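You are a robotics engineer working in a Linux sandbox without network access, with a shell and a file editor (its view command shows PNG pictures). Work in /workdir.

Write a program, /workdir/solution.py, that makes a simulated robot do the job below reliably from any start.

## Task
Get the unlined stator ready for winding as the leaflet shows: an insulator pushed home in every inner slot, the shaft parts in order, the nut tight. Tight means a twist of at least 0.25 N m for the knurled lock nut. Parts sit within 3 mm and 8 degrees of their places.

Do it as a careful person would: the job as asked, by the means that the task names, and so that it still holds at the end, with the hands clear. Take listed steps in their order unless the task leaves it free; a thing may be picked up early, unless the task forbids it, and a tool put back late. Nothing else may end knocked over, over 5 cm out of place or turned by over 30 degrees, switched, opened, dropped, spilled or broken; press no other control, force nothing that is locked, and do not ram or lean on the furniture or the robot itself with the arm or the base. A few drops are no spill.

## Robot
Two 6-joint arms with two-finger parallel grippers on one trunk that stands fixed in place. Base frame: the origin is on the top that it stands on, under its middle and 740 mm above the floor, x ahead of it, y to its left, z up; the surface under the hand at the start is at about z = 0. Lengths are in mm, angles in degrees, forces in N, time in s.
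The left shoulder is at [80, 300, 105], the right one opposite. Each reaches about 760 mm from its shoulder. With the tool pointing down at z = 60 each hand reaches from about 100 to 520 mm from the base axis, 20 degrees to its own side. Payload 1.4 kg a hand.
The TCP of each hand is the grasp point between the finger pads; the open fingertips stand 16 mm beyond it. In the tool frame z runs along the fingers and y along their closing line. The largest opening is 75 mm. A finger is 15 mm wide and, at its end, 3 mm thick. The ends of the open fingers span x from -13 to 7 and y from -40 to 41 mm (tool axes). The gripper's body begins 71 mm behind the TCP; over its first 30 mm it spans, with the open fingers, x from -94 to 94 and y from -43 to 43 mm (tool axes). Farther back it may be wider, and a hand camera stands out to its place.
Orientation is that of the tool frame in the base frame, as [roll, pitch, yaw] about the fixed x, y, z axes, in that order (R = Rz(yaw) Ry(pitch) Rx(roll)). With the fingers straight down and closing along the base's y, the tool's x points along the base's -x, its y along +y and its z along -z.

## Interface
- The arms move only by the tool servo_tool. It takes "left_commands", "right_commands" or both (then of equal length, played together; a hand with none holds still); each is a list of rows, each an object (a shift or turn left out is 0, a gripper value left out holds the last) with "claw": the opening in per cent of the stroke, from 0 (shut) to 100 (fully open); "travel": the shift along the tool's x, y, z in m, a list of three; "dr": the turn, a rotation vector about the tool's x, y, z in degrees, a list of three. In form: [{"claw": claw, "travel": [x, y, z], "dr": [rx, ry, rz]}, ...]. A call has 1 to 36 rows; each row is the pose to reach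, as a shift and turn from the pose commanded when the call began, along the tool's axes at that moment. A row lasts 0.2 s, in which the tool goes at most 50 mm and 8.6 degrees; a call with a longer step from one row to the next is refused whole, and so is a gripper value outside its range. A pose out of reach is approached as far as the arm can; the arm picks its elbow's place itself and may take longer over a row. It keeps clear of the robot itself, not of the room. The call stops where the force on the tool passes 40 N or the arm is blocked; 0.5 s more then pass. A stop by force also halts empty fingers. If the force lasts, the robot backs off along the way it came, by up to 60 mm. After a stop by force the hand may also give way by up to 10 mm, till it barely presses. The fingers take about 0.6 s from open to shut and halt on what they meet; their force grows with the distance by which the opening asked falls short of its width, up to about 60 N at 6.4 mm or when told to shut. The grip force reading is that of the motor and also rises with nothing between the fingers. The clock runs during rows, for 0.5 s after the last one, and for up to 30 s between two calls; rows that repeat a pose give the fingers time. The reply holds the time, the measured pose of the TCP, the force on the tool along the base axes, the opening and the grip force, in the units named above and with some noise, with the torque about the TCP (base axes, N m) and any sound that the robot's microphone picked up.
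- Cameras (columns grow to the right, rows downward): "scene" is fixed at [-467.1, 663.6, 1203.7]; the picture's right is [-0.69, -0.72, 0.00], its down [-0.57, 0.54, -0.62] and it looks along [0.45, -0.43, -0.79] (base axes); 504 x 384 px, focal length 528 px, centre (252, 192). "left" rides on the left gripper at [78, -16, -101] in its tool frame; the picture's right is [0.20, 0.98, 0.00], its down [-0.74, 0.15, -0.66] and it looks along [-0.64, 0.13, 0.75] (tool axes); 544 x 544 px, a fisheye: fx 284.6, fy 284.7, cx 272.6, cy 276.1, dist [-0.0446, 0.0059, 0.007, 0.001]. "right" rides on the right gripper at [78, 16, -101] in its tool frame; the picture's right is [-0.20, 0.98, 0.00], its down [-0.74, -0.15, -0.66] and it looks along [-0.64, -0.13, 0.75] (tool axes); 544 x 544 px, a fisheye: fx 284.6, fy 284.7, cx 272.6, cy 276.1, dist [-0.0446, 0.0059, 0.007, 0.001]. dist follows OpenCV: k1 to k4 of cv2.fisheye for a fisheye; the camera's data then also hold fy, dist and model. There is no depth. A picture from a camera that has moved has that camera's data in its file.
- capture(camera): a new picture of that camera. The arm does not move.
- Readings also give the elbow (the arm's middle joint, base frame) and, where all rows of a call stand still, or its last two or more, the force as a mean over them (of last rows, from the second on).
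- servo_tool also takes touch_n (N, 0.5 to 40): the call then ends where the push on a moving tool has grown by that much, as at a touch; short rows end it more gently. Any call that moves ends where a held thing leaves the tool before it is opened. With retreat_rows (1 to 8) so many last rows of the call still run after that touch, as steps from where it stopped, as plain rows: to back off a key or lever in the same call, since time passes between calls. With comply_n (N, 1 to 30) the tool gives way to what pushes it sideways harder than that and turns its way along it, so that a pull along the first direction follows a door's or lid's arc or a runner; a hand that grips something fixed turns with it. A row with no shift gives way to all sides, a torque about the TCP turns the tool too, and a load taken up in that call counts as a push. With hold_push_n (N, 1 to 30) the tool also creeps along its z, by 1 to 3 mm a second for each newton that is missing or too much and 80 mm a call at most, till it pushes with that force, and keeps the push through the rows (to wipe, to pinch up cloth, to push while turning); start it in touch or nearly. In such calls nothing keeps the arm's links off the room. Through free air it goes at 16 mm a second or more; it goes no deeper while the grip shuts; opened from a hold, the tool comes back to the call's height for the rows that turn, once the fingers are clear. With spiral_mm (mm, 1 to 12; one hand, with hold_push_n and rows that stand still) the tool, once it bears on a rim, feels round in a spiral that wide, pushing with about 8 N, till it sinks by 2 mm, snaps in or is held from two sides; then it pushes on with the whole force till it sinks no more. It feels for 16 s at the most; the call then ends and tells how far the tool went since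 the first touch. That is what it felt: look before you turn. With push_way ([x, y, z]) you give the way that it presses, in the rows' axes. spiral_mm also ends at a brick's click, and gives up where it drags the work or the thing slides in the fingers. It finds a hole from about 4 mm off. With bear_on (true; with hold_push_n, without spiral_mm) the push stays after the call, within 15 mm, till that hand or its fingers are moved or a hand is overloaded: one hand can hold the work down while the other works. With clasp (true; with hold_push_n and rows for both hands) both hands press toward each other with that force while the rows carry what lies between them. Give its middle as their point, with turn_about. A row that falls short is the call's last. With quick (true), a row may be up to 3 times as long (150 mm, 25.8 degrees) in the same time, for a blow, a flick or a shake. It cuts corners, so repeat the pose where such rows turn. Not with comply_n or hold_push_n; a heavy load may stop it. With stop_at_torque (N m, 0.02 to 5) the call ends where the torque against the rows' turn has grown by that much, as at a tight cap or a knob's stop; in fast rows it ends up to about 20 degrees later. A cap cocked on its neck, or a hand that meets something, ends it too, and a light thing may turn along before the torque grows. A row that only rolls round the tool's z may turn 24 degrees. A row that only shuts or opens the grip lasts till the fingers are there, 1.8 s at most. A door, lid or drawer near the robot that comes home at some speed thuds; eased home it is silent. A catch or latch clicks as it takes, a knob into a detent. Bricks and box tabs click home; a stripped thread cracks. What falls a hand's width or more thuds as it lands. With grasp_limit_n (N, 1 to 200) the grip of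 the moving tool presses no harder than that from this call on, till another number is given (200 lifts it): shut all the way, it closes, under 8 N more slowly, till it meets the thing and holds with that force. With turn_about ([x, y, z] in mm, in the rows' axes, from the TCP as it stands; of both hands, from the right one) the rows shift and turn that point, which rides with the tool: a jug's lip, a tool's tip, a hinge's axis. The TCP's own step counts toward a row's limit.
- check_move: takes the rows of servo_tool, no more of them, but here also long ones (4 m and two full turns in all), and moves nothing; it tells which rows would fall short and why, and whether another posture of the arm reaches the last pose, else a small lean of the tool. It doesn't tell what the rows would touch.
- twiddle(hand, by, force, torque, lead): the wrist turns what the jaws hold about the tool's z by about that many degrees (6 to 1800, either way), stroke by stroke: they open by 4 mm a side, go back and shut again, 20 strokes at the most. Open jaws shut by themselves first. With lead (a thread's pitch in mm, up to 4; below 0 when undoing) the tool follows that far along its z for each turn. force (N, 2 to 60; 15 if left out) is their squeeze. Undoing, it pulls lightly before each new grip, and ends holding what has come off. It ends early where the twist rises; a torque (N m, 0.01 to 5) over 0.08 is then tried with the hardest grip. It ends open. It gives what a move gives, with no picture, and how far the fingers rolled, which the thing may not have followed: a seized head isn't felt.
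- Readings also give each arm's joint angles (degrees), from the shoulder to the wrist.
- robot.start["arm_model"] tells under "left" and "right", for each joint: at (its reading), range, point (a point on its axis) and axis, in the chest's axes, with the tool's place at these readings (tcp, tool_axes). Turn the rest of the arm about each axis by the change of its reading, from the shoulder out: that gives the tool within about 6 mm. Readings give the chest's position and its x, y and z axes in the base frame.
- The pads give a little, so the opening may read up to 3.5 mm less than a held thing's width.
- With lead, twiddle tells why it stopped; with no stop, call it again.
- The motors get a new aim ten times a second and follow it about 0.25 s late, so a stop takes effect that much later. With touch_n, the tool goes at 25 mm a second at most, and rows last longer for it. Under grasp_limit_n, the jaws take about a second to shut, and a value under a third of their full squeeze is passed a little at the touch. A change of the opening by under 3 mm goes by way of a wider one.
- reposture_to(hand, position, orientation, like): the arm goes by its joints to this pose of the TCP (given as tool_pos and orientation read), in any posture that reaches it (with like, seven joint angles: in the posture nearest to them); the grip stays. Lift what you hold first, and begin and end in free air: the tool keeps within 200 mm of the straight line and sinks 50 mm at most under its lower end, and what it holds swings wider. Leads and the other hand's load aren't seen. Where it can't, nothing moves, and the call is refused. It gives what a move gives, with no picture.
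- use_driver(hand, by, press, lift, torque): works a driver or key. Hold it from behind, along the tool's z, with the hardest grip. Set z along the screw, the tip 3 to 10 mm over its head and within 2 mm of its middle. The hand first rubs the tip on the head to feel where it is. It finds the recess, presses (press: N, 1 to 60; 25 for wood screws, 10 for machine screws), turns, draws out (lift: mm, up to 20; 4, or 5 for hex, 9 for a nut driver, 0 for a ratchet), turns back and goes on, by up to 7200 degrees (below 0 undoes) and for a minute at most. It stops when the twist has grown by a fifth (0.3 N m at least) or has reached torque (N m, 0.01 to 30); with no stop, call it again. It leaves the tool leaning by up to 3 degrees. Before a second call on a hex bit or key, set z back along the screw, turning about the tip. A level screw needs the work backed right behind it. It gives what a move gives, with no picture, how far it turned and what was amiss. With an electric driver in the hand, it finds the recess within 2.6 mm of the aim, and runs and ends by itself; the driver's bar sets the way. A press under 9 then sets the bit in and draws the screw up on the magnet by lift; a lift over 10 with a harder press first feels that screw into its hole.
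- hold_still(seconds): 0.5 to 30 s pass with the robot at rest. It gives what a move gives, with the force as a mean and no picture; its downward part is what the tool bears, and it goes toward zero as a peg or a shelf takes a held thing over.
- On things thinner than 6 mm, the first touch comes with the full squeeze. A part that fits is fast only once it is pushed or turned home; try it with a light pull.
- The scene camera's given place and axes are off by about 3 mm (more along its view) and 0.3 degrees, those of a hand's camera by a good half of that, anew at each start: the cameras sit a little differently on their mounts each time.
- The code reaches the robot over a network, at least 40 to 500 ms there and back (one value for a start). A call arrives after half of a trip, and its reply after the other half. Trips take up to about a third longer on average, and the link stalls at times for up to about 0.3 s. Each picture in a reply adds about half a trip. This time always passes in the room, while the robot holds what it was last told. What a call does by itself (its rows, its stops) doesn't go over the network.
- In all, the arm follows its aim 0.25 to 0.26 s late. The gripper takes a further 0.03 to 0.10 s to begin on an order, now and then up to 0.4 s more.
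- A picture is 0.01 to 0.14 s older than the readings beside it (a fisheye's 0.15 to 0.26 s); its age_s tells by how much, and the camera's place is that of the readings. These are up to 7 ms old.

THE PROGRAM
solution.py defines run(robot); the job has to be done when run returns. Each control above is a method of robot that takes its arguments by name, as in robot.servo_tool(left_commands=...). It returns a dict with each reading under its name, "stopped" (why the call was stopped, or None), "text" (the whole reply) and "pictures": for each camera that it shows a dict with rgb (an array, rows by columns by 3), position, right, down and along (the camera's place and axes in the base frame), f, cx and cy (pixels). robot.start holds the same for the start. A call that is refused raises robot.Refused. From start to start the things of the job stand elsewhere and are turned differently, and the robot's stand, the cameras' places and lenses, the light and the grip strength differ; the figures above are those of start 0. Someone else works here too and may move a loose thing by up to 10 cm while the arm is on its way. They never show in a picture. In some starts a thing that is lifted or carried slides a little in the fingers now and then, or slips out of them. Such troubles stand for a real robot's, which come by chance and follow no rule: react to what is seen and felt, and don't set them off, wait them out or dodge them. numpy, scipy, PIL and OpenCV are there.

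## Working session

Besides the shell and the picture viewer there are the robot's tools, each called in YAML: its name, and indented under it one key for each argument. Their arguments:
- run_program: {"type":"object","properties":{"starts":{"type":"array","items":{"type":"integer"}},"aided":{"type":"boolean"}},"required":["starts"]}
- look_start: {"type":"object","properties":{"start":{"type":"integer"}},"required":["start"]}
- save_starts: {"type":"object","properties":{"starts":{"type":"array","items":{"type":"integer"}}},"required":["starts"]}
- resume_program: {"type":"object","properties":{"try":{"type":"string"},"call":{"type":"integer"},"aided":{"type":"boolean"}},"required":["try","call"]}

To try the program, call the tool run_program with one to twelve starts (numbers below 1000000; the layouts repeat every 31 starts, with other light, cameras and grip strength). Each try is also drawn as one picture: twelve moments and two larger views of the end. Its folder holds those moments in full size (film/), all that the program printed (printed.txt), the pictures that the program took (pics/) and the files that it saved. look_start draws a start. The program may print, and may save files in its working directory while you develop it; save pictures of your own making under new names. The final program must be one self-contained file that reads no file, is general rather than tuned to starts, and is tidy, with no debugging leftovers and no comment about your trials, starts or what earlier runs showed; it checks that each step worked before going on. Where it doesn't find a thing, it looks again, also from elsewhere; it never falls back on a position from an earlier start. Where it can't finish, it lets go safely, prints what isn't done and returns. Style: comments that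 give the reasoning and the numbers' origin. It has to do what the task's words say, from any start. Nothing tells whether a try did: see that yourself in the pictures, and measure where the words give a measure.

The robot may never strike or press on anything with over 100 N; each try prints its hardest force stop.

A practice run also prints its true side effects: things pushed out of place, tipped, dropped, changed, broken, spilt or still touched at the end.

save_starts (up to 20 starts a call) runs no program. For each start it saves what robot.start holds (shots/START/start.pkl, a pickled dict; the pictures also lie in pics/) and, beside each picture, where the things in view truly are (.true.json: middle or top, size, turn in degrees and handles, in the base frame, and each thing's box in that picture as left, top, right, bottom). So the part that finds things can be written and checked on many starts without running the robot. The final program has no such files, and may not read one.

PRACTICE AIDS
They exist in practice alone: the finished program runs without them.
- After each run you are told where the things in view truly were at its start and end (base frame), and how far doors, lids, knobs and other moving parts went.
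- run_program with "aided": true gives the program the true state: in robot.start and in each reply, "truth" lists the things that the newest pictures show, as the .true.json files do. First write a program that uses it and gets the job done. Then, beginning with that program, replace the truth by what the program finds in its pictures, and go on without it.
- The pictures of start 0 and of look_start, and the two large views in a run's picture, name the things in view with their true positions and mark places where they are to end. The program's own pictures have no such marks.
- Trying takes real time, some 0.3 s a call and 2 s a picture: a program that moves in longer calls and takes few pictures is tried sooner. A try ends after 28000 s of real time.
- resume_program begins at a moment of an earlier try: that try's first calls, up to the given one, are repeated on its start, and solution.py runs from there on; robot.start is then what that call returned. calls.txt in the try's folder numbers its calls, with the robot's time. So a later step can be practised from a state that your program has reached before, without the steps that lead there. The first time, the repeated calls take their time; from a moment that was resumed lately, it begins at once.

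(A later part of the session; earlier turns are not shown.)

run_program:
  starts: [64,88,90,78,83,84,79,87,71,72,66,74]
  aided: true

```text
start 64: the program ran to its end; ended at 1095 s after 821 calls; force stops 0; side effects: none; picture: runs/030_start64/film.png
truly, at the start (base frame, mm): slot insulator middle [313.0, 360.0, 16.0], turned -59.0 degrees; slot insulator middle [209.0, 277.0, 16.0], turned -126.0 degrees; slot insulator middle [163.0, 219.0, 16.0], turned -45.0 degrees; slot insulator middle [234.0, 171.0, 28.0], turned -5.0 degrees; slot insulator middle [147.0, 150.0, 16.0], turned -6.0 degrees; slot insulator middle [228.0, 103.0, 28.0], turned -5.0 degrees; slot insulator middle [182.0, -113.0, 16.0], turned -102.0 degrees; slot insulator middle [334.0, -140.0, 16.0], turned -94.0 degrees; slot insulator middle [282.0, -179.0, 16.0], turned 7.0 degrees; slot insulator middle [361.0, -224.0, 16.0], turned -86.0 degrees; slot insulator middle [271.0, -270.0, 16.0], turned -172.0 degrees; slot insulator middle [360.0, -292.0, 16.0], turned 68.0 degrees; slot insulator middle [304.0, -426.0, 16.0], turned 105.0 degrees; red hub guard middle [373.0, 20.0, 6.0], turned 173.0 degrees; brass shaft spacer middle [200.0, 364.0, 17.0], turned 146.0 degrees; green index plate middle [96.0, -45.0, 5.0], turned 99.0 degrees
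truly, at the end (base frame, mm): slot insulator middle [322.0, 17.0, 73.0], turned 37.0 degrees; slot insulator middle [359.0, 236.0, 16.0], turned 58.0 degrees; slot insulator middle [306.0, 31.0, 73.0], turned 63.0 degrees; slot insulator middle [240.0, -19.0, 73.0], turned -168.0 degrees; slot insulator middle [330.0, -21.0, 73.0], turned -13.0 degrees; slot insulator middle [248.0, -37.0, 73.0], turned -143.0 degrees; slot insulator middle [330.0, -1.0, 73.0], turned 12.0 degrees; slot insulator middle [264.0, -51.0, 73.0], turned -117.0 degrees; slot insulator middle [250.0, 20.0, 73.0], turned 139.0 degrees; slot insulator middle [266.0, 32.0, 73.0], turned 114.0 degrees; slot insulator middle [240.0, 2.0, 73.0], turned 165.0 degrees; slot insulator middle [286.0, 36.0, 73.0], turned 87.0 degrees; slot insulator middle [304.0, -52.0, 73.0], turned -66.0 degrees; red hub guard middle [373.0, 20.0, 6.0], turned 173.0 degrees; brass shaft spacer middle [200.0, 364.0, 17.0], turned 146.0 degrees; green index plate middle [96.0, -45.0, 5.0], turned 99.0 degrees
-> 5
    389 match 0.81
    389 close look True [-1.   0.1  0.   0.   0.  -2.4]
    391 settle 1.58 [ 0.1  0.2  0.1 -0.   0.1  0.1] [-0.1 -0.2 -0.  -0.2 -0.  -0. ]
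    392 settle 1.32 [-0.1  0.2  0.  -0.2  0.1 -0.1] [ 0.  -0.1  0.  -0.2  0.   0. ]
    394 width 14.0 14.79
    400 lock 14 [ 0.8 -0.2  0.9]
    403 lock 13 [ 0.2 -0.   0.5]
    403 in hand 0.77 [-0.1 -0.5 -0.2  0.2 -1.  -0. ]
    405 settle 1.94 [-0.  -0.1 -0.4  0.3 -0.2 -0.2] [-0.  -0.   0.  -0.3  0.1  0. ]
    406 settle 0.6 [-0.  -0.2  0.2 -0.1 -0.   0.3] [-0.  -0.1 -0.2 -0.1 -0.1 -0.1]
    407 upright [ 0.1  1.  -5.9  0.4 -0.3 -0.1]
    408 down [  1.2   0.2 -10.4   0.2  -0.4  -0.2]
    412 pushed [ 0.1  2.9 -1.4] 5.99 left -1.42
STEP n=413 t=631 insulator [ 271.3 -270.4   16. ] up right yaw 180 lean 0 -> 12
    416 match 0.68
    416 close look True [0.  0.3 0.  0.  0.  2. ]
    418 settle 0.88 [ 0.1  0.2  0.  -0.2  0.1  0.2] [-0.  -0.1 -0.2 -0.1 -0.1 -0. ]
    419 width 14.2 14.8
    423 lock 9 [-0.1 -0.4  0.5]
    426 lock 9 [-0.2 -0.3 -0. ]
    426 in hand 0.53 [-0.5  0.1 -0.2 -0.   1.5 -0. ]
    428 settle 1.33 [-0.  -0.4  0.3 -0.3  0.1  0.3] [-0.  -0.1 -0.2 -0.1 -0.  -0. ]
    429 settle 0.48 [-0.   0.1 -0.1  0.1 -0.  -0.3] [-0.  -0.3  0.  -0.3  0.   0.2]
    430 upright [-2.2 -0.  -7.3 -0.3  0.6  0.2]
    431 down [ -1.5   0.4 -10.    0.    0.   -0. ]
    437 pushed [-0.7  0.1 -1.3] 5.75 left -1.28
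STEP n=438 t=673 insulator [138.6 310.5  16. ] up left yaw 31 lean 18 -> ('bench', array([355.9, 232.6,   4.2]), 'up')
    443 match 0.85
    443 close look True [-0.4  0.2  0.   0.   0.   1.6]
    445 settle 0.72 [-0.2 -0.3  0.1  0.1 -0.  -0.3] [ 0.1 -0.3 -0.1 -0.2 -0.   0.1]
    448 width 13.9 18.0
    453 settle 2.07 [-0.1  0.2  0.4 -0.3 -0.2  0.2] [ 0.1 -0.3 -0.1 -0.2 -0.   0.1]
    454 settle 0.44 [ 0.1  0.2 -0.3  0.2  0.1 -0.1] [-0.  -0.2  0.2 -0.3 -0.2  0.2]
    455 put down [ 2.   2.4 -4.8  0.6 -0.7 -0.1]
    467 found insulator [446.2 187.7   5.9] 0.06 0.0 0.48
no insulator is within reach
    555 MISHAP no insulator is within reach
no insulator is within reach
    643 MISHAP no insulator is within reach
no insulator is within reach
    731 MISHAP no insulator is within reach
no insulator is within reach
    819 MISHAP no insulator is within reach
END ['line 1 of the slots', 'push the insulators home', 'put on the red hub guard', 'put on the brass spacer', 'put on the green index plate', 'put on the black collar', 'put on the lock nut', 'tighten the nut'] 1095.3 cpu 126 11:05:49

start 88: the program ran to its end; ended at 1226 s after 738 calls; force stops 0; side effects: none; picture: runs/030_start88/film.png
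truly, at the start (base frame, mm): slot insulator middle [185.0, 230.0, 16.0], turned 134.0 degrees; slot insulator middle [309.0, 209.0, 16.0], turned 62.0 degrees; slot insulator middle [139.0, 156.0, 16.0], turned -58.0 degrees; slot insulator middle [301.0, 114.0, 16.0], turned 175.0 degrees; slot insulator middle [238.0, 107.0, 28.0], turned 2.0 degrees; slot insulator middle [187.0, 53.0, 16.0], turned 12.0 degrees; slot insulator middle [167.0, 6.0, 16.0], turned -60.0 degrees; slot insulator middle [391.0, -34.0, 16.0], turned -2.0 degrees; slot insulator middle [231.0, -274.0, 28.0], turned 0.0 degrees; slot insulator middle [231.0, -308.0, 28.0], turned 0.0 degrees; slot insulator middle [231.0, -342.0, 28.0], turned 0.0 degrees; slot insulator middle [272.0, -380.0, 16.0], turned -90.0 degrees; slot insulator middle [342.0, -396.0, 16.0], turned 160.0 degrees; slot insulator middle [261.0, -440.0, 16.0], turned 115.0 degrees; red hub guard middle [323.0, 29.0, 6.0], turned 25.0 degrees; brass shaft spacer middle [401.0, 175.0, 17.0], turned -124.0 degrees
truly, at the end (base frame, mm): slot insulator middle [263.0, -150.0, 73.0], turned -119.0 degrees; slot insulator middle [307.0, -69.0, 73.0], turned 61.0 degrees; slot insulator middle [240.0, -117.0, 73.0], turned -169.0 degrees; slot insulator middle [330.0, -102.0, 73.0], turned 10.0 degrees; slot insulator middle [251.0, -79.0, 73.0], turned 136.0 degrees; slot insulator middle [248.0, -136.0, 73.0], turned -144.0 degrees; slot insulator middle [287.0, -64.0, 73.0], turned 87.0 degrees; slot insulator middle [267.0, -67.0, 73.0], turned 112.0 degrees; slot insulator middle [322.0, -83.0, 73.0], turned 37.0 degrees; slot insulator middle [282.0, -155.0, 73.0], turned -93.0 degrees; slot insulator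 middle [241.0, -97.0, 73.0], turned 163.0 degrees; red hub guard middle [285.0, -110.0, 84.0], turned 67.0 degrees; brass shaft spacer middle [285.0, -109.0, 107.0], turned -86.0 degrees; green index plate middle [285.0, -109.0, 129.0], turned -132.0 degrees; black shaft collar middle [285.0, -109.0, 144.0], turned 102.0 degrees; knurled lock nut middle [285.0, -109.0, 161.0], turned -56.0 degrees
lse 0.07 0.08 [-0.5  0.4 -1. ] 35.8
    638 wind 9 False 0.11 0.1 [-0.2  0.1 -0.5] 34.7
    639 wind 18 False 0.08 0.11 [-0.3  0.1 -0.6] 34.5
    640 wind 26 False 0.07 0.1 [-0.1  0.  -1.5] 34.1
    644 wind 9 False 0.09 0.09 [-0.6 -1.1 -1.7] 34.1
    645 wind 18 False 0.11 0.09 [-1.4 -0.3 -2.1] 34.1
    646 wind 26 False 0.04 0.1 [-1.3  0.8 -2.5] 34.6
    651 wind 9 False 0.14 0.09 [-0.4  0.1 -0.1] 35.1
    652 wind 18 False 0.12 0.1 [-0.1  0.   0. ] 35.7
    653 wind 26 False 0.08 0.1 [-0.8  0.4 -0.2] 34.2
    657 wind 9 False 0.1 0.1 [-0.2  0.1  0.4] 35.5
    658 wind 18 False 0.09 0.1 [-0.2  0.   0.4] 35.5
    659 wind 26 False 0.07 0.1 [-0.  -0.1 -0.2] 35.5
    664 wind 9 False 0.11 0.09 [-0.3 -0.1 -0.9] 35.3
    665 wind 18 False 0.09 0.1 [-0.3 -0.1 -0.9] 35.3
    666 wind 26 False 0.08 0.09 [-0.2  0.2 -1.3] 35.2
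    671 wind 9 False 0.0 0.09 [-0.1  0.5 -0.6] 34.2
    672 wind 18 False 0.1 0.09 [ 0.2  0.1 -0.7] 34.2
    673 wind 26 False 0.06 0.09 [ 0.1  0.  -1.2] 34.2
    677 wind 9 False 0.08 0.09 [ 0.2  0.6 -0.1] 35.3
    678 wind 18 False 0.05 0.09 [0.2 0.2 0.1] 35.2
    679 wind 26 False 0.05 0.09 [-0.4  0.2 -1.1] 34.1
    683 wind 9 False 0.1 0.08 [ 0.   0.4 -0. ] 35.2
    684 wind 18 False 0.06 0.09 [ 0.3  0.2 -0.2] 35.2
    685 wind 26 False 0.03 0.08 [ 0.2  0.  -0.5] 34.8
    689 wind 9 False 0.08 0.08 [-0.3 -0.1  0.6] 35.7
    690 wind 18 False 0.08 0.08 [-0.4  0.1  0. ] 35.7
    691 wind 26 False 0.07 0.08 [-0.1  0.1 -0.2] 35.7
    695 wind 9 False 0.06 0.08 [0.1 0.5 0.1] 34.6
    696 wind 18 False 0.09 0.08 [ 0.3  0.2 -0. ] 34.6
    697 wind 26 False 0.07 0.08 [ 0.3 -0.1 -0.5] 34.5
    701 wind 9 False 0.07 0.08 [ 0.   0.1 -0.8] 34.4
    702 wind 18 False 0.11 0.08 [-0.1  0.  -1. ] 33.8
    703 wind 26 False 0.09 0.08 [-0.2  0.2 -1.5] 34.4
    707 wind 9 False 0.06 0.08 [-0.3  0.3 -0.3] 35.2
    708 wind 18 False 0.1 0.08 [-0.8 -0.2 -1.2] 33.9
    709 wind 26 False 0.08 0.08 [-0.9  0.6 -1.5] 33.9
    714 wind 9 False 0.01 0.08 [-0.5 -0.2 -0.5] 34.8
    715 wind 18 False 0.19 0.08 [-4.6 -1.4 -1. ] 35.3
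    719 wind 1 True 0.38 0.08 [ 0.1 -0.  -0.4] 35.0
    720 wind 2 True 0.43 0.08 [-0.2  0.5 -0.8] 34.9
    721 wind 3 True 0.34 0.08 [-0.   1.2 -0.8] 34.7
    722 wind 4 True 0.02 0.08 [-0.1  3.1 -0.8] 34.0
    723 wind 5 True 0.46 0.08 [-0.1  3.9 -1. ] 33.2
    724 wind 6 True 0.67 0.08 [ 0.6  4.  -1.1] 33.2
    736 inspect 3 [[ 0.   0.  -0.2]
 [-0.2  0.1 -0.1]
 [-0.4  0.4 -0. ]]
    736 nut height 0.76 -1.75
END [] 1225.8 cpu 82 11:30:49

start 90: the program ran to its end; ended at 1114 s after 563 calls; force stops 0; side effects: none; picture: runs/030_start90/film.png
truly, at the start (base frame, mm): slot insulator middle [199.0, 372.0, 16.0], turned 102.0 degrees; slot insulator middle [302.0, 324.0, 16.0], turned -72.0 degrees; slot insulator middle [236.0, 239.0, 28.0], turned 2.0 degrees; slot insulator middle [77.0, 129.0, 16.0], turned -8.0 degrees; slot insulator middle [323.0, 189.0, 16.0], turned 93.0 degrees; slot insulator middle [155.0, 145.0, 16.0], turned -139.0 degrees; slot insulator middle [154.0, 109.0, 16.0], turned -10.0 degrees; slot insulator middle [388.0, -142.0, 16.0], turned 41.0 degrees; slot insulator middle [237.0, -165.0, 28.0], turned 1.0 degrees; slot insulator middle [187.0, -219.0, 16.0], turned -147.0 degrees; slot insulator middle [238.0, -233.0, 28.0], turned 1.0 degrees; slot insulator middle [333.0, -270.0, 16.0], turned -160.0 degrees; slot insulator middle [290.0, -306.0, 16.0], turned -29.0 degrees; slot insulator middle [165.0, -376.0, 16.0], turned 161.0 degrees; red hub guard middle [45.0, 162.0, 6.0], turned 89.0 degrees; brass shaft spacer middle [158.0, -5.0, 17.0], turned 94.0 degrees
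truly, at the end (base frame, mm): slot insulator middle [250.0, -40.0, 73.0], turned -139.0 degrees; slot insulator middle [303.0, 32.0, 73.0], turned 65.0 degrees; slot insulator middle [329.0, 2.0, 73.0], turned 15.0 degrees; slot insulator middle [240.0, -2.0, 73.0], turned 169.0 degrees; slot insulator middle [241.0, -22.0, 73.0], turned -165.0 degrees; slot insulator middle [267.0, -52.0, 73.0], turned -113.0 degrees; slot insulator middle [248.0, 17.0, 73.0], turned 144.0 degrees; slot insulator middle [263.0, 30.0, 73.0], turned 118.0 degrees; slot insulator middle [322.0, -37.0, 73.0], turned -37.0 degrees; slot insulator middle [320.0, 20.0, 73.0], turned 42.0 degrees; slot insulator middle [330.0, -19.0, 73.0], turned -10.0 degrees; slot insulator middle [287.0, -56.0, 73.0], turned -88.0 degrees; slot insulator middle [283.0, 36.0, 73.0], turned 92.0 degrees; red hub guard middle [45.0, 162.0, 6.0], turned 89.0 degrees; brass shaft spacer middle [158.0, -5.0, 17.0], turned 94.0 degrees; green index plate middle [327.0, -332.0, 5.0], turned 102.0 degrees
match 1.0
    545 close look True [-1.4 -0.6  0.   0.   0.   0. ]
    546 barred left [101.  -22.4 144.9  54.1  90.7 -31.6] [ 58.9 162.7  26.2]
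the left arm would come too near the robot itself
    546 MISHAP the left arm would come too near the robot itself
STEP n=547 t=1065 red hub guard [ 45.3 163.5   6. ] up left yaw 0 lean 18 -> ('bench', array([128.,  64.,   0.]), 'up')
the left arm stopped: left hand out of reach, approached as far as the arm can
    549 MISHAP the left arm stopped: left hand out of reach, approached as far as the arm can
STEP n=550 t=1077 red hub guard [ 45.3 163.5   6. ] up left yaw 0 lean 6 -> ('bench', array([128.,  64.,   0.]), 'up')
    551 barred left [109.3 -15.5 133.2  68.5  96.4 -35.3] [ 57.3 159.7  67.6]
the left arm would come too near the robot itself
    551 MISHAP the left arm would come too near the robot itself
STEP n=552 t=1085 red hub guard [ 45.3 163.5   6. ] up left yaw 0 lean 18 -> ('bench', array([128.,  64.,   0.]), 'up')
the left arm stopped: left hand out of reach, approached as far as the arm can
    554 MISHAP the left arm stopped: left hand out of reach, approached as far as the arm can
STEP n=555 t=1092 red hub guard [ 45.3 163.5   6. ] up left yaw 0 lean 18 -> ('bench', array([128.,  64.,   0.]), 'up')
the left arm stopped: left hand out of reach, approached as far as the arm can
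    557 MISHAP the left arm stopped: left hand out of reach, approached as far as the arm can
STEP n=558 t=1100 red hub guard [ 45.3 163.5   6. ] up left yaw 0 lean 24 -> None
    559 barred left [116.   -2.6 120.   85.2 104.3 -26.7] [ 57.9 158.1 111.9]
the left arm would come too near the robot itself
    559 MISHAP the left arm would come too near the robot itself
STEP n=560 t=1103 red hub guard [ 45.3 163.5   6. ] up left yaw 0 lean 24 -> None
    561 barred left [116.   -0.8 126.9  75.3 105.4 -26.7] [ 60.  156.   74.1]
the left arm would come too near the robot itself
    561 MISHAP the left arm would come too near the robot itself
STEP n=562 t=1108 red hub guard [ 45.3 163.5   6. ] up left yaw 0 lean 8 -> ('bench', array([ 124., -112.,    0.]), 'up')
    563 barred left [ 97.7 -28.3 138.6  64.3  88.2 -34.8] [ 62.1 166.8  65.2]
the left arm would come too near the robot itself
    563 MISHAP the left arm would come too near the robot itself
CAP ['put on the red hub guard', 'put on the brass spacer', 'put on the green index plate', 'put on the black collar', 'put on the lock nut', 'tighten the nut'] 1107.8 cpu 117 11:03:58

start 78: the program ran to its end; ended at 1647 s after 890 calls; force stops 0; side effects: none; picture: runs/030_start78/film.png
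truly, at the start (base frame, mm): slot insulator middle [226.0, 361.0, 16.0], turned -99.0 degrees; slot insulator middle [325.0, 254.0, 16.0], turned -152.0 degrees; slot insulator middle [112.0, 177.0, 6.0], turned 98.0 degrees; slot insulator middle [234.0, 182.0, 16.0], turned -45.0 degrees; slot insulator middle [132.0, 138.0, 16.0], turned -45.0 degrees; slot insulator middle [105.0, 91.0, 16.0], turned 81.0 degrees; slot insulator middle [181.0, 70.0, 28.0], turned 0.0 degrees; slot insulator middle [321.0, 40.0, 16.0], turned 173.0 degrees; slot insulator middle [128.0, -22.0, 16.0], turned 145.0 degrees; slot insulator middle [116.0, -223.0, 16.0], turned -159.0 degrees; slot insulator middle [179.0, -284.0, 28.0], turned -4.0 degrees; slot insulator middle [177.0, -318.0, 28.0], turned -4.0 degrees; slot insulator middle [330.0, -486.0, 6.0], turned 129.0 degrees; slot insulator middle [201.0, -474.0, 16.0], turned -24.0 degrees; red hub guard middle [310.0, -53.0, 6.0], turned -135.0 degrees; brass shaft spacer middle [283.0, 189.0, 17.0], turned 149.0 degrees
truly, at the end (base frame, mm): slot insulator middle [190.0, -67.0, 73.0], turned -170.0 degrees; slot insulator middle [272.0, -33.0, 73.0], turned 35.0 degrees; slot insulator middle [232.0, -105.0, 73.0], turned -95.0 degrees; slot insulator middle [198.0, -86.0, 73.0], turned -145.0 degrees; slot insulator middle [280.0, -52.0, 73.0], turned 9.0 degrees; slot insulator middle [201.0, -29.0, 73.0], turned 137.0 degrees; slot insulator middle [217.0, -17.0, 73.0], turned 113.0 degrees; slot insulator middle [269.0, -90.0, 73.0], turned -40.0 degrees; slot insulator middle [238.0, -13.0, 73.0], turned 87.0 degrees; slot insulator middle [213.0, -100.0, 73.0], turned -120.0 degrees; slot insulator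 middle [279.0, -72.0, 73.0], turned -14.0 degrees; slot insulator middle [191.0, -47.0, 73.0], turned 164.0 degrees; slot insulator middle [257.0, -19.0, 73.0], turned 61.0 degrees; red hub guard middle [235.0, -59.0, 84.0], turned 42.0 degrees; brass shaft spacer middle [235.0, -59.0, 107.0], turned -176.0 degrees; green index plate middle [235.0, -60.0, 129.0], turned -157.0 degrees
se 0.15 0.1 [-0.3 -0.4 -0.6] 33.9
    787 wind 24 False 0.06 0.1 [-0.3 -0.5 -0.9] 33.9
    791 wind 9 False 0.09 0.1 [ 0.3 -0.1 -0.7] 34.2
    792 wind 18 False 0.11 0.09 [-0.1 -0.4 -0.7] 34.2
    793 wind 24 False 0.07 0.1 [-0.1 -0.4 -1.3] 34.2
    798 wind 9 False 0.11 0.09 [ 0.6  0.1 -0.1] 34.3
    799 wind 18 False 0.1 0.1 [ 0.6 -0.2 -0.4] 34.3
    800 wind 24 False 0.07 0.1 [ 0.6 -0.5 -0.8] 34.3
    804 wind 9 False 0.06 0.1 [ 0.1 -0.5 -0.6] 34.2
    805 wind 18 False 0.12 0.09 [-0.  -0.4 -0.8] 34.2
    806 wind 24 False 0.08 0.1 [-0.1 -0.2 -1.3] 34.2
    811 wind 9 False 0.1 0.09 [ 0.2 -0.3 -1. ] 33.9
    812 wind 18 False 0.14 0.1 [-0.1 -0.5 -1.6] 33.9
    813 wind 24 False 0.01 0.1 [ 0.  -0.4 -1.8] 33.9
    818 wind 9 False 0.06 0.1 [ 0.1 -0.5 -0.2] 34.2
    819 wind 18 False 0.08 0.09 [-0.  -0.2 -0.5] 34.2
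    820 wind 24 False 0.08 0.09 [-0.3 -0.3 -1. ] 34.2
    824 wind 9 False 0.12 0.09 [ 0.3 -0.8 -0.7] 34.1
    825 wind 18 False 0.12 0.09 [-0.4 -0.5 -0.8] 34.1
    826 wind 24 False 0.09 0.09 [-0.3 -0.5 -1.3] 34.1
    831 wind 9 False 0.1 0.09 [ 0.6  0.1 -0. ] 34.0
    832 wind 18 False 0.06 0.09 [ 0.4 -0.2 -0.4] 34.0
    833 wind 24 False 0.07 0.09 [ 0.2 -0.5 -0.7] 34.0
    837 wind 9 False 0.12 0.09 [ 0.4  0.1 -0.8] 33.9
    838 wind 18 False 0.08 0.09 [ 0.4 -0.4 -1.1] 33.9
    839 wind 24 False 0.11 0.09 [ 0.2 -0.2 -1.5] 33.9
    843 wind 9 False 0.1 0.09 [ 0.3 -0.1 -0.1] 34.3
    844 wind 18 False 0.11 0.09 [ 0.2 -0.2 -0.4] 34.0
    845 wind 24 False 0.09 0.1 [ 0.2 -0.4 -1. ] 34.0
    849 wind 9 False 0.13 0.09 [ 0.5 -0.2 -0.8] 34.1
    850 wind 18 False 0.03 0.1 [ 0.1 -0.4 -1.2] 34.1
    851 wind 24 False 0.07 0.09 [ 0.2 -0.4 -1.6] 34.1
    855 wind 9 False 0.09 0.09 [ 0.3 -0.3 -0.5] 34.0
    856 wind 18 False 0.06 0.09 [-0.3 -0.4 -0.9] 34.0
    857 wind 24 False 0.05 0.09 [-0.2 -0.4 -1.3] 34.0
    861 wind 9 False 0.12 0.09 [ 0.2 -0.1 -0.2] 34.3
    862 wind 18 False 0.11 0.09 [ 0.5 -0.2 -0.5] 34.3
    863 wind 24 False 0.09 0.09 [ 0.1 -0.6 -0.7] 34.3
    867 wind 9 False 0.26 0.09 [0.8 0.4 0.3] 34.0
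    871 wind 1 True 0.26 0.09 [ 0.4  0.4 -0.2] 34.9
    872 wind 2 True 0.15 0.09 [ 0.3  0.3 -1.1] 34.8
    873 wind 3 True 0.02 0.09 [ 0.3  0.2 -2.7] 34.3
    874 wind 4 True 0.29 0.09 [ 0.9 -0.2 -3. ] 33.7
    875 wind 5 True 0.45 0.09 [ 0.8 -0.2 -3.3] 33.6
    876 wind 6 True 0.54 0.09 [ 0.9 -0.2 -3.4] 33.6
    888 inspect 3 [[ 0.3  0.5 -3.2]
 [-0.2  0.4 -3.2]
 [-0.2  0.5 -3.2]]
    888 nut height 0.81 -2.25
END [] 1646.4 cpu 152 11:45:38

start 83: the program ran to its end; ended at 1426 s after 870 calls; force stops 0; side effects: none; picture: runs/030_start83/film.png
truly, at the start (base frame, mm): slot insulator middle [171.0, 385.0, 16.0], turned -170.0 degrees; slot insulator middle [290.0, 313.0, 16.0], turned 65.0 degrees; slot insulator middle [166.0, 252.0, 16.0], turned -28.0 degrees; slot insulator middle [164.0, 201.0, 11.0], turned 2.0 degrees; slot insulator middle [228.0, 176.0, 28.0], turned 0.0 degrees; slot insulator middle [272.0, 160.0, 16.0], turned -35.0 degrees; slot insulator middle [167.0, 107.0, 16.0], turned -129.0 degrees; slot insulator middle [169.0, 12.0, 16.0], turned 63.0 degrees; slot insulator middle [404.0, -177.0, 16.0], turned 173.0 degrees; slot insulator middle [336.0, -199.0, 16.0], turned 176.0 degrees; slot insulator middle [229.0, -254.0, 28.0], turned 1.0 degrees; slot insulator middle [230.0, -288.0, 28.0], turned 1.0 degrees; slot insulator middle [230.0, -322.0, 28.0], turned 1.0 degrees; slot insulator middle [254.0, -401.0, 11.0], turned 15.0 degrees; red hub guard middle [371.0, 185.0, 6.0], turned -64.0 degrees; brass shaft spacer middle [391.0, 264.0, 17.0], turned 13.0 degrees
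truly, at the end (base frame, mm): slot insulator middle [283.0, -55.0, 73.0], turned -94.0 degrees; slot insulator middle [248.0, -36.0, 73.0], turned -144.0 degrees; slot insulator middle [241.0, 3.0, 73.0], turned 163.0 degrees; slot insulator middle [288.0, 36.0, 73.0], turned 87.0 degrees; slot insulator middle [307.0, 31.0, 73.0], turned 61.0 degrees; slot insulator middle [322.0, 17.0, 73.0], turned 35.0 degrees; slot insulator middle [330.0, -2.0, 73.0], turned 9.0 degrees; slot insulator middle [251.0, 21.0, 73.0], turned 139.0 degrees; slot insulator middle [263.0, -50.0, 73.0], turned -119.0 degrees; slot insulator middle [240.0, -17.0, 73.0], turned -170.0 degrees; slot insulator middle [329.0, -22.0, 73.0], turned -16.0 degrees; slot insulator middle [319.0, -40.0, 73.0], turned -42.0 degrees; slot insulator middle [302.0, -52.0, 73.0], turned -68.0 degrees; slot insulator middle [267.0, 33.0, 73.0], turned 112.0 degrees; red hub guard middle [285.0, -10.0, 84.0], turned -119.0 degrees; brass shaft spacer middle [285.0, -10.0, 107.0], turned -68.0 degrees
[-0.   0.   0.9] 35.1
    765 wind 22 False 0.09 0.09 [-0.2  0.3  0.4] 35.0
    769 wind 9 False 0.09 0.09 [0.1 0.5 0.4] 34.1
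    770 wind 18 False 0.03 0.09 [0.6 0.2 0.4] 34.0
    771 wind 22 False 0.07 0.09 [0.2 0.1 0. ] 34.0
    775 wind 9 False 0.12 0.09 [0.3 0.5 1.2] 35.4
    776 wind 18 False 0.09 0.09 [0.3 0.2 1.5] 35.4
    777 wind 22 False 0.07 0.09 [ 0.2 -0.   1. ] 35.4
    781 wind 9 False 0.13 0.09 [0.4 0.2 0.5] 35.4
    782 wind 18 False 0.06 0.09 [0.4 0.  0.3] 35.3
    783 wind 22 False 0.06 0.09 [ 0.2  0.1 -0.1] 34.9
    787 wind 9 False 0.09 0.09 [0.4 1.1 0.6] 34.4
    788 wind 18 False 0.1 0.09 [0.9 0.4 0.6] 34.4
    789 wind 22 False 0.1 0.09 [ 1.  -0.1  0.3] 33.9
    793 wind 9 False 0.1 0.09 [0.3 0.7 0.8] 35.5
    794 wind 18 False 0.09 0.09 [0.5 0.1 0.6] 35.5
    795 wind 22 False 0.02 0.09 [0.4 0.2 0.4] 35.5
    799 wind 9 False 0.11 0.09 [0.4 0.8 0.2] 34.9
    800 wind 18 False 0.08 0.09 [ 0.7  0.3 -0.1] 35.0
    801 wind 22 False 0.06 0.09 [-0.3  0.6 -0.5] 34.3
    805 wind 9 False 0.07 0.09 [ 0.2  0.9 -0.2] 35.2
    806 wind 18 False 0.07 0.09 [ 0.7  0.3 -0.2] 35.2
    807 wind 22 False 0.07 0.09 [ 0.9 -0.1 -0.5] 35.2
    811 wind 9 False 0.09 0.09 [0.6 1.  0. ] 35.6
    812 wind 18 False 0.07 0.09 [ 0.8  0.1 -0.2] 35.6
    813 wind 22 False 0.04 0.09 [ 0.5 -0.2 -0.4] 35.3
    818 wind 9 False 0.09 0.09 [0.6 1.2 1.1] 34.2
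    819 wind 18 False 0.06 0.09 [1.3 0.5 0.9] 34.2
    820 wind 22 False 0.02 0.09 [ 1.2 -0.3  0.7] 34.5
    824 wind 9 False 0.08 0.08 [0.4 1.2 0. ] 35.0
    825 wind 18 False 0.09 0.08 [0.8 0.  0.1] 35.0
    826 wind 22 False 0.07 0.08 [ 1.  -0.  -0.2] 35.4
    830 wind 9 False 0.07 0.08 [0.6 1.2 0.2] 35.2
    831 wind 18 False 0.06 0.08 [0.7 0.1 0. ] 35.0
    832 wind 22 False 0.03 0.08 [ 0.  -0.1 -0.4] 34.8
    836 wind 9 False 0.12 0.08 [ 0.4  1.2 -1. ] 34.6
    837 wind 18 False 0.08 0.08 [ 0.9  0.6 -1.1] 34.8
    838 wind 22 False 0.06 0.08 [ 0.7  0.2 -1.2] 34.8
    843 wind 9 False 0.05 0.08 [ 0.6  1.6 -0.1] 35.6
    844 wind 18 False 0.11 0.08 [ 1.1  0.4 -0.2] 35.6
    845 wind 22 False 0.05 0.08 [ 3.7 -0.9 -1. ] 34.9
    849 wind 9 False 0.29 0.08 [ 2.   4.6 -1.2] 34.8
    853 wind 1 True 0.01 0.08 [-0.3 -0.2 -1.6] 33.9
    854 wind 2 True 0.34 0.08 [-0.1 -0.1 -1.9] 33.8
    855 wind 3 True 0.45 0.08 [-0.1  0.2 -2.1] 33.5
    856 wind 4 True 0.62 0.08 [-0.1 -0.2 -2. ] 33.5
    868 inspect 3 [[ 0.4  0.3 -3.3]
 [-0.2  0.4 -3.1]
 [-0.5  0.6 -3.1]]
    868 nut height 0.79 -2.5
END [] 1425.8 cpu 104 11:39:10

start 84: the program ran to its end; ended at 1531 s after 779 calls; force stops 0; side effects: none; picture: runs/030_start84/film.png
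truly, at the start (base frame, mm): slot insulator middle [175.0, 458.0, 16.0], turned -51.0 degrees; slot insulator middle [222.0, 435.0, 28.0], turned -38.0 degrees; slot insulator middle [406.0, 354.0, 16.0], turned -77.0 degrees; slot insulator middle [146.0, 308.0, 16.0], turned 59.0 degrees; slot insulator middle [302.0, 283.0, 16.0], turned -41.0 degrees; slot insulator middle [205.0, 258.0, 28.0], turned -2.0 degrees; slot insulator middle [341.0, 235.0, 16.0], turned -149.0 degrees; slot insulator middle [407.0, 30.0, 16.0], turned 150.0 degrees; slot insulator middle [357.0, -63.0, 16.0], turned 108.0 degrees; slot insulator middle [269.0, -97.0, 16.0], turned -103.0 degrees; slot insulator middle [188.0, -144.0, 28.0], turned -17.0 degrees; slot insulator middle [178.0, -177.0, 28.0], turned -17.0 degrees; slot insulator middle [169.0, -209.0, 28.0], turned -17.0 degrees; slot insulator middle [291.0, -346.0, 26.0], turned 115.0 degrees; red hub guard middle [344.0, 359.0, 6.0], turned 139.0 degrees; brass shaft spacer middle [376.0, 443.0, 17.0], turned -2.0 degrees
truly, at the end (base frame, mm): slot insulator middle [247.0, 64.0, 73.0], turned -143.0 degrees; slot insulator middle [330.0, 98.0, 73.0], turned 10.0 degrees; slot insulator middle [288.0, 136.0, 73.0], turned 87.0 degrees; slot insulator middle [282.0, 45.0, 73.0], turned -92.0 degrees; slot insulator middle [307.0, 131.0, 73.0], turned 61.0 degrees; slot insulator middle [267.0, 133.0, 73.0], turned 114.0 degrees; slot insulator middle [263.0, 50.0, 73.0], turned -119.0 degrees; slot insulator middle [251.0, 121.0, 73.0], turned 138.0 degrees; slot insulator middle [329.0, 78.0, 73.0], turned -16.0 degrees; slot insulator middle [319.0, 60.0, 73.0], turned -42.0 degrees; slot insulator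 middle [241.0, 103.0, 73.0], turned 164.0 degrees; slot insulator middle [240.0, 83.0, 73.0], turned -170.0 degrees; slot insulator middle [302.0, 48.0, 73.0], turned -68.0 degrees; red hub guard middle [285.0, 91.0, 84.0], turned 84.0 degrees; brass shaft spacer middle [285.0, 91.0, 107.0], turned -56.0 degrees; green index plate middle [285.0, 91.0, 129.0], turned -54.0 degrees
-1.  -1.5] 34.1
    672 wind 9 False 0.12 0.07 [-0.6  0.2 -1.2] 34.8
    673 wind 18 False 0.08 0.09 [-1.1 -0.1 -1.4] 34.7
    674 wind 23 False 0.1 0.08 [-1.4 -0.1 -1.6] 34.7
    678 wind 9 False 0.12 0.09 [ 0.2 -0.2 -1.6] 35.6
    679 wind 18 False 0.08 0.1 [-0.9 -0.6 -1.7] 35.6
    680 wind 23 False 0.05 0.09 [-1.8 -0.5 -2.2] 35.6
    685 wind 9 False 0.09 0.08 [ 0.1 -0.3 -0.9] 35.9
    686 wind 18 False 0.05 0.08 [-0.9 -0.9 -1.1] 35.9
    687 wind 23 False 0.07 0.08 [-1.6 -0.7 -1.6] 35.9
    691 wind 9 False 0.1 0.08 [-0.6  0.1 -0.6] 35.7
    692 wind 18 False 0.11 0.08 [-1.2 -0.2 -0.8] 35.7
    693 wind 23 False 0.08 0.08 [-1.5 -0.2 -1.3] 35.6
    698 wind 9 False 0.11 0.08 [-0.6  0.3  0.2] 34.8
    699 wind 18 False 0.08 0.08 [-1.5 -0.1 -0.3] 34.2
    700 wind 23 False 0.05 0.08 [-1.2  0.2 -0.5] 34.2
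    704 wind 9 False 0.08 0.08 [-0.   0.  -1.7] 34.8
    705 wind 18 False 0.09 0.08 [-0.9 -0.8 -2.1] 34.7
    706 wind 23 False 0.06 0.08 [-1.6 -0.6 -2.2] 34.5
    711 wind 9 False 0.08 0.08 [-0.6  0.1 -0.7] 35.4
    712 wind 18 False 0.1 0.08 [-1.  -0.3 -1.3] 35.4
    713 wind 23 False 0.07 0.08 [-1.4 -0.1 -1.4] 35.4
    717 wind 9 False 0.07 0.08 [ 0.6  0.  -0.8] 35.6
    718 wind 18 False 0.04 0.08 [-1.  -0.8 -1.1] 35.6
    719 wind 23 False 0.03 0.08 [-1.8 -1.  -1.5] 35.6
    724 wind 9 False 0.09 0.08 [-0.1  0.  -0.5] 35.4
    725 wind 18 False 0.08 0.08 [-1.  -0.5 -0.7] 35.4
    726 wind 23 False 0.06 0.08 [-1.7 -0.4 -1.4] 35.4
    730 wind 9 False 0.09 0.08 [-0.8 -0.  -0.2] 33.9
    731 wind 18 False 0.05 0.08 [-1.1 -0.  -0.5] 33.9
    732 wind 23 False 0.03 0.08 [-1.4  0.3 -1.1] 33.9
    737 wind 9 False 0.1 0.08 [ 0.1 -0.4 -0.7] 34.7
    738 wind 18 False 0.08 0.08 [-0.9 -1.  -1.2] 34.6
    739 wind 23 False 0.06 0.08 [-1.4 -0.9 -1.7] 34.5
    743 wind 9 False 0.12 0.08 [-0.  -0.1 -1.1] 35.2
    744 wind 18 False 0.09 0.08 [-1.  -0.7 -1.4] 35.2
    745 wind 23 False 0.07 0.08 [-1.8 -0.6 -2. ] 35.2
    749 wind 9 False 0.05 0.08 [ 0.5 -0.3 -1.2] 35.6
    750 wind 18 False 0.05 0.08 [-0.9 -1.1 -1.3] 35.6
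    751 wind 23 False 0.06 0.08 [-1.7 -1.2 -1.9] 35.6
    755 wind 9 False 0.1 0.08 [-0.7  0.2 -0.8] 35.1
    756 wind 18 False 0.09 0.08 [-1.1  0.1 -1.1] 35.1
    757 wind 23 False 0.07 0.08 [-1.4  0.8 -1.7] 35.1
    761 wind 9 False 0.33 0.08 [ 3.7 -1.5 -1. ] 35.5
    765 wind 1 True 0.59 0.08 [-0.   1.2 -1.5] 34.1
    777 inspect 3 [[-0.1  0.3 -3.3]
 [-0.2  0.5 -3.1]
 [ 0.1  0.7 -3.1]]
    777 nut height 0.8 -2.0
END [] 1530.7 cpu 68 11:43:42

start 79: the program ran to its end; ended at 1391 s after 766 calls; force stops 0; side effects: none; picture: runs/030_start79/film.png
truly, at the start (base frame, mm): slot insulator middle [279.0, 583.0, 16.0], turned -64.0 degrees; slot insulator middle [188.0, 511.0, 16.0], turned -157.0 degrees; slot insulator middle [231.0, 488.0, 28.0], turned 0.0 degrees; slot insulator middle [176.0, 384.0, 16.0], turned -26.0 degrees; slot insulator middle [391.0, 295.0, 26.0], turned 136.0 degrees; slot insulator middle [297.0, 159.0, 16.0], turned 74.0 degrees; slot insulator middle [125.0, 125.0, 28.0], turned -4.0 degrees; slot insulator middle [394.0, 88.0, 16.0], turned 14.0 degrees; slot insulator middle [121.0, 57.0, 28.0], turned -4.0 degrees; slot insulator middle [119.0, 23.0, 28.0], turned -4.0 degrees; slot insulator middle [117.0, -11.0, 28.0], turned -4.0 degrees; slot insulator middle [307.0, -96.0, 16.0], turned -86.0 degrees; red hub guard middle [315.0, 194.0, 6.0], turned -151.0 degrees; brass shaft spacer middle [76.0, 528.0, 17.0], turned 166.0 degrees; green index plate middle [381.0, 315.0, 5.0], turned 179.0 degrees; black shaft collar middle [360.0, -73.0, 10.0], turned 43.0 degrees
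truly, at the end (base frame, mm): slot insulator middle [240.0, 283.0, 73.0], turned -171.0 degrees; slot insulator middle [319.0, 260.0, 73.0], turned -42.0 degrees; slot insulator middle [263.0, 250.0, 73.0], turned -119.0 degrees; slot insulator middle [247.0, 264.0, 73.0], turned -145.0 degrees; slot insulator middle [241.0, 303.0, 73.0], turned 165.0 degrees; slot insulator middle [251.0, 321.0, 73.0], turned 139.0 degrees; slot insulator middle [303.0, 248.0, 73.0], turned -67.0 degrees; slot insulator middle [330.0, 298.0, 73.0], turned 10.0 degrees; slot insulator middle [329.0, 278.0, 73.0], turned -16.0 degrees; slot insulator middle [267.0, 333.0, 73.0], turned 112.0 degrees; slot insulator middle [288.0, 336.0, 73.0], turned 87.0 degrees; slot insulator middle [283.0, 245.0, 73.0], turned -93.0 degrees; red hub guard middle [285.0, 290.0, 84.0], turned 50.0 degrees; brass shaft spacer middle [285.0, 291.0, 107.0], turned 149.0 degrees; green index plate middle [285.0, 290.0, 129.0], turned 125.0 degrees; black shaft collar middle [285.0, 290.0, 144.0], turned 39.0 degrees
-2. ] 34.6
    660 wind 9 False 0.14 0.1 [ 0.9  0.7 -1.3] 34.7
    661 wind 18 False 0.11 0.1 [ 0.2  0.5 -1.5] 34.7
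    662 wind 24 False 0.08 0.1 [-0.2  0.1 -2. ] 34.2
    667 wind 9 False 0.09 0.1 [ 0.4  1.1 -1.1] 34.2
    668 wind 18 False 0.1 0.1 [ 0.2  0.6 -1.6] 34.0
    669 wind 24 False 0.1 0.1 [-0.2  0.9 -1.7] 34.0
    673 wind 9 False 0.12 0.1 [ 0.4  0.7 -1.3] 33.9
    674 wind 18 False 0.13 0.1 [-0.   0.9 -1.7] 33.9
    675 wind 24 False 0.11 0.1 [-0.2  0.8 -1.8] 33.9
    679 wind 9 False 0.13 0.1 [ 1.5  1.2 -1.4] 34.3
    680 wind 18 False 0.15 0.1 [ 1.  -0.2 -1.5] 34.3
    681 wind 24 False 0.08 0.1 [ 0.1 -0.7 -1.8] 34.3
    685 wind 9 False 0.05 0.1 [ 0.5  0.8 -1. ] 34.1
    686 wind 18 False 0.08 0.1 [ 0.   0.6 -1.3] 34.1
    687 wind 24 False 0.14 0.1 [-0.1  0.6 -1.5] 34.1
    691 wind 9 False 0.1 0.1 [ 0.9  1.1 -1.2] 34.3
    692 wind 18 False 0.11 0.1 [ 0.3  0.5 -1.4] 34.3
    693 wind 24 False 0.08 0.1 [ 0.   0.4 -1.7] 34.3
    697 wind 9 False 0.09 0.1 [ 1.5  1.  -1. ] 33.8
    698 wind 18 False 0.1 0.1 [ 0.7  0.  -1.6] 33.8
    699 wind 24 False 0.09 0.1 [ 0.  -0.3 -1.6] 33.8
    703 wind 9 False 0.05 0.1 [ 0.4  0.6 -1. ] 33.9
    704 wind 18 False 0.1 0.1 [-0.2  0.7 -1.1] 33.9
    705 wind 24 False 0.11 0.1 [-0.3  1.  -1.6] 33.9
    710 wind 9 False 0.12 0.1 [ 1.5  1.2 -1.3] 34.1
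    711 wind 18 False 0.11 0.1 [ 0.6  0.1 -1.2] 34.1
    712 wind 24 False 0.11 0.1 [ 0.   0.4 -1.4] 34.1
    716 wind 9 False 0.1 0.1 [ 0.5  0.7 -1. ] 33.9
    717 wind 18 False 0.07 0.1 [ 0.1  0.3 -1.3] 34.2
    718 wind 24 False 0.14 0.1 [-0.3  0.5 -1.4] 34.2
    722 wind 9 False 0.11 0.1 [ 0.4  1.  -0.8] 33.9
    723 wind 18 False 0.1 0.1 [-0.1  0.5 -1.3] 33.9
    724 wind 24 False 0.1 0.1 [-0.2  0.3 -1.6] 33.9
    728 wind 9 False 0.08 0.1 [ 0.5  0.8 -1.3] 34.0
    729 wind 18 False 0.1 0.1 [ 0.2  0.2 -1.5] 34.0
    730 wind 24 False 0.09 0.1 [ 0.   0.6 -1.8] 34.0
    734 wind 9 False 0.19 0.1 [ 1.2  1.9 -0.9] 35.3
    735 wind 18 False 0.04 0.1 [ 0.6  0.7 -3. ] 34.2
    736 wind 24 False 0.06 0.1 [-0.3  0.1 -3.3] 34.3
    741 wind 9 False 0.19 0.1 [-0.2  1.4 -1.7] 35.8
    742 wind 18 False 0.12 0.1 [ 0.6  0.8 -2.3] 34.5
    743 wind 24 False 0.09 0.1 [ 0.2 -1.3 -2.3] 34.9
    747 wind 9 False 0.28 0.1 [-0.1  1.4 -2. ] 35.1
    751 wind 1 True 0.28 0.1 [-0.4  1.9 -1.8] 33.6
    752 wind 2 True 0.54 0.1 [-0.6  1.1 -2. ] 33.6
    764 inspect 3 [[ 0.1  0.8 -3.5]
 [ 0.3  1.  -3.4]
 [-0.3  1.4 -3.4]]
    764 nut height 0.77 -2.5
END [] 1390.5 cpu 76 11:36:52

start 87: the program ran to its end; ended at 1206 s after 755 calls; force stops 0; side effects: none; picture: runs/030_start87/film.png
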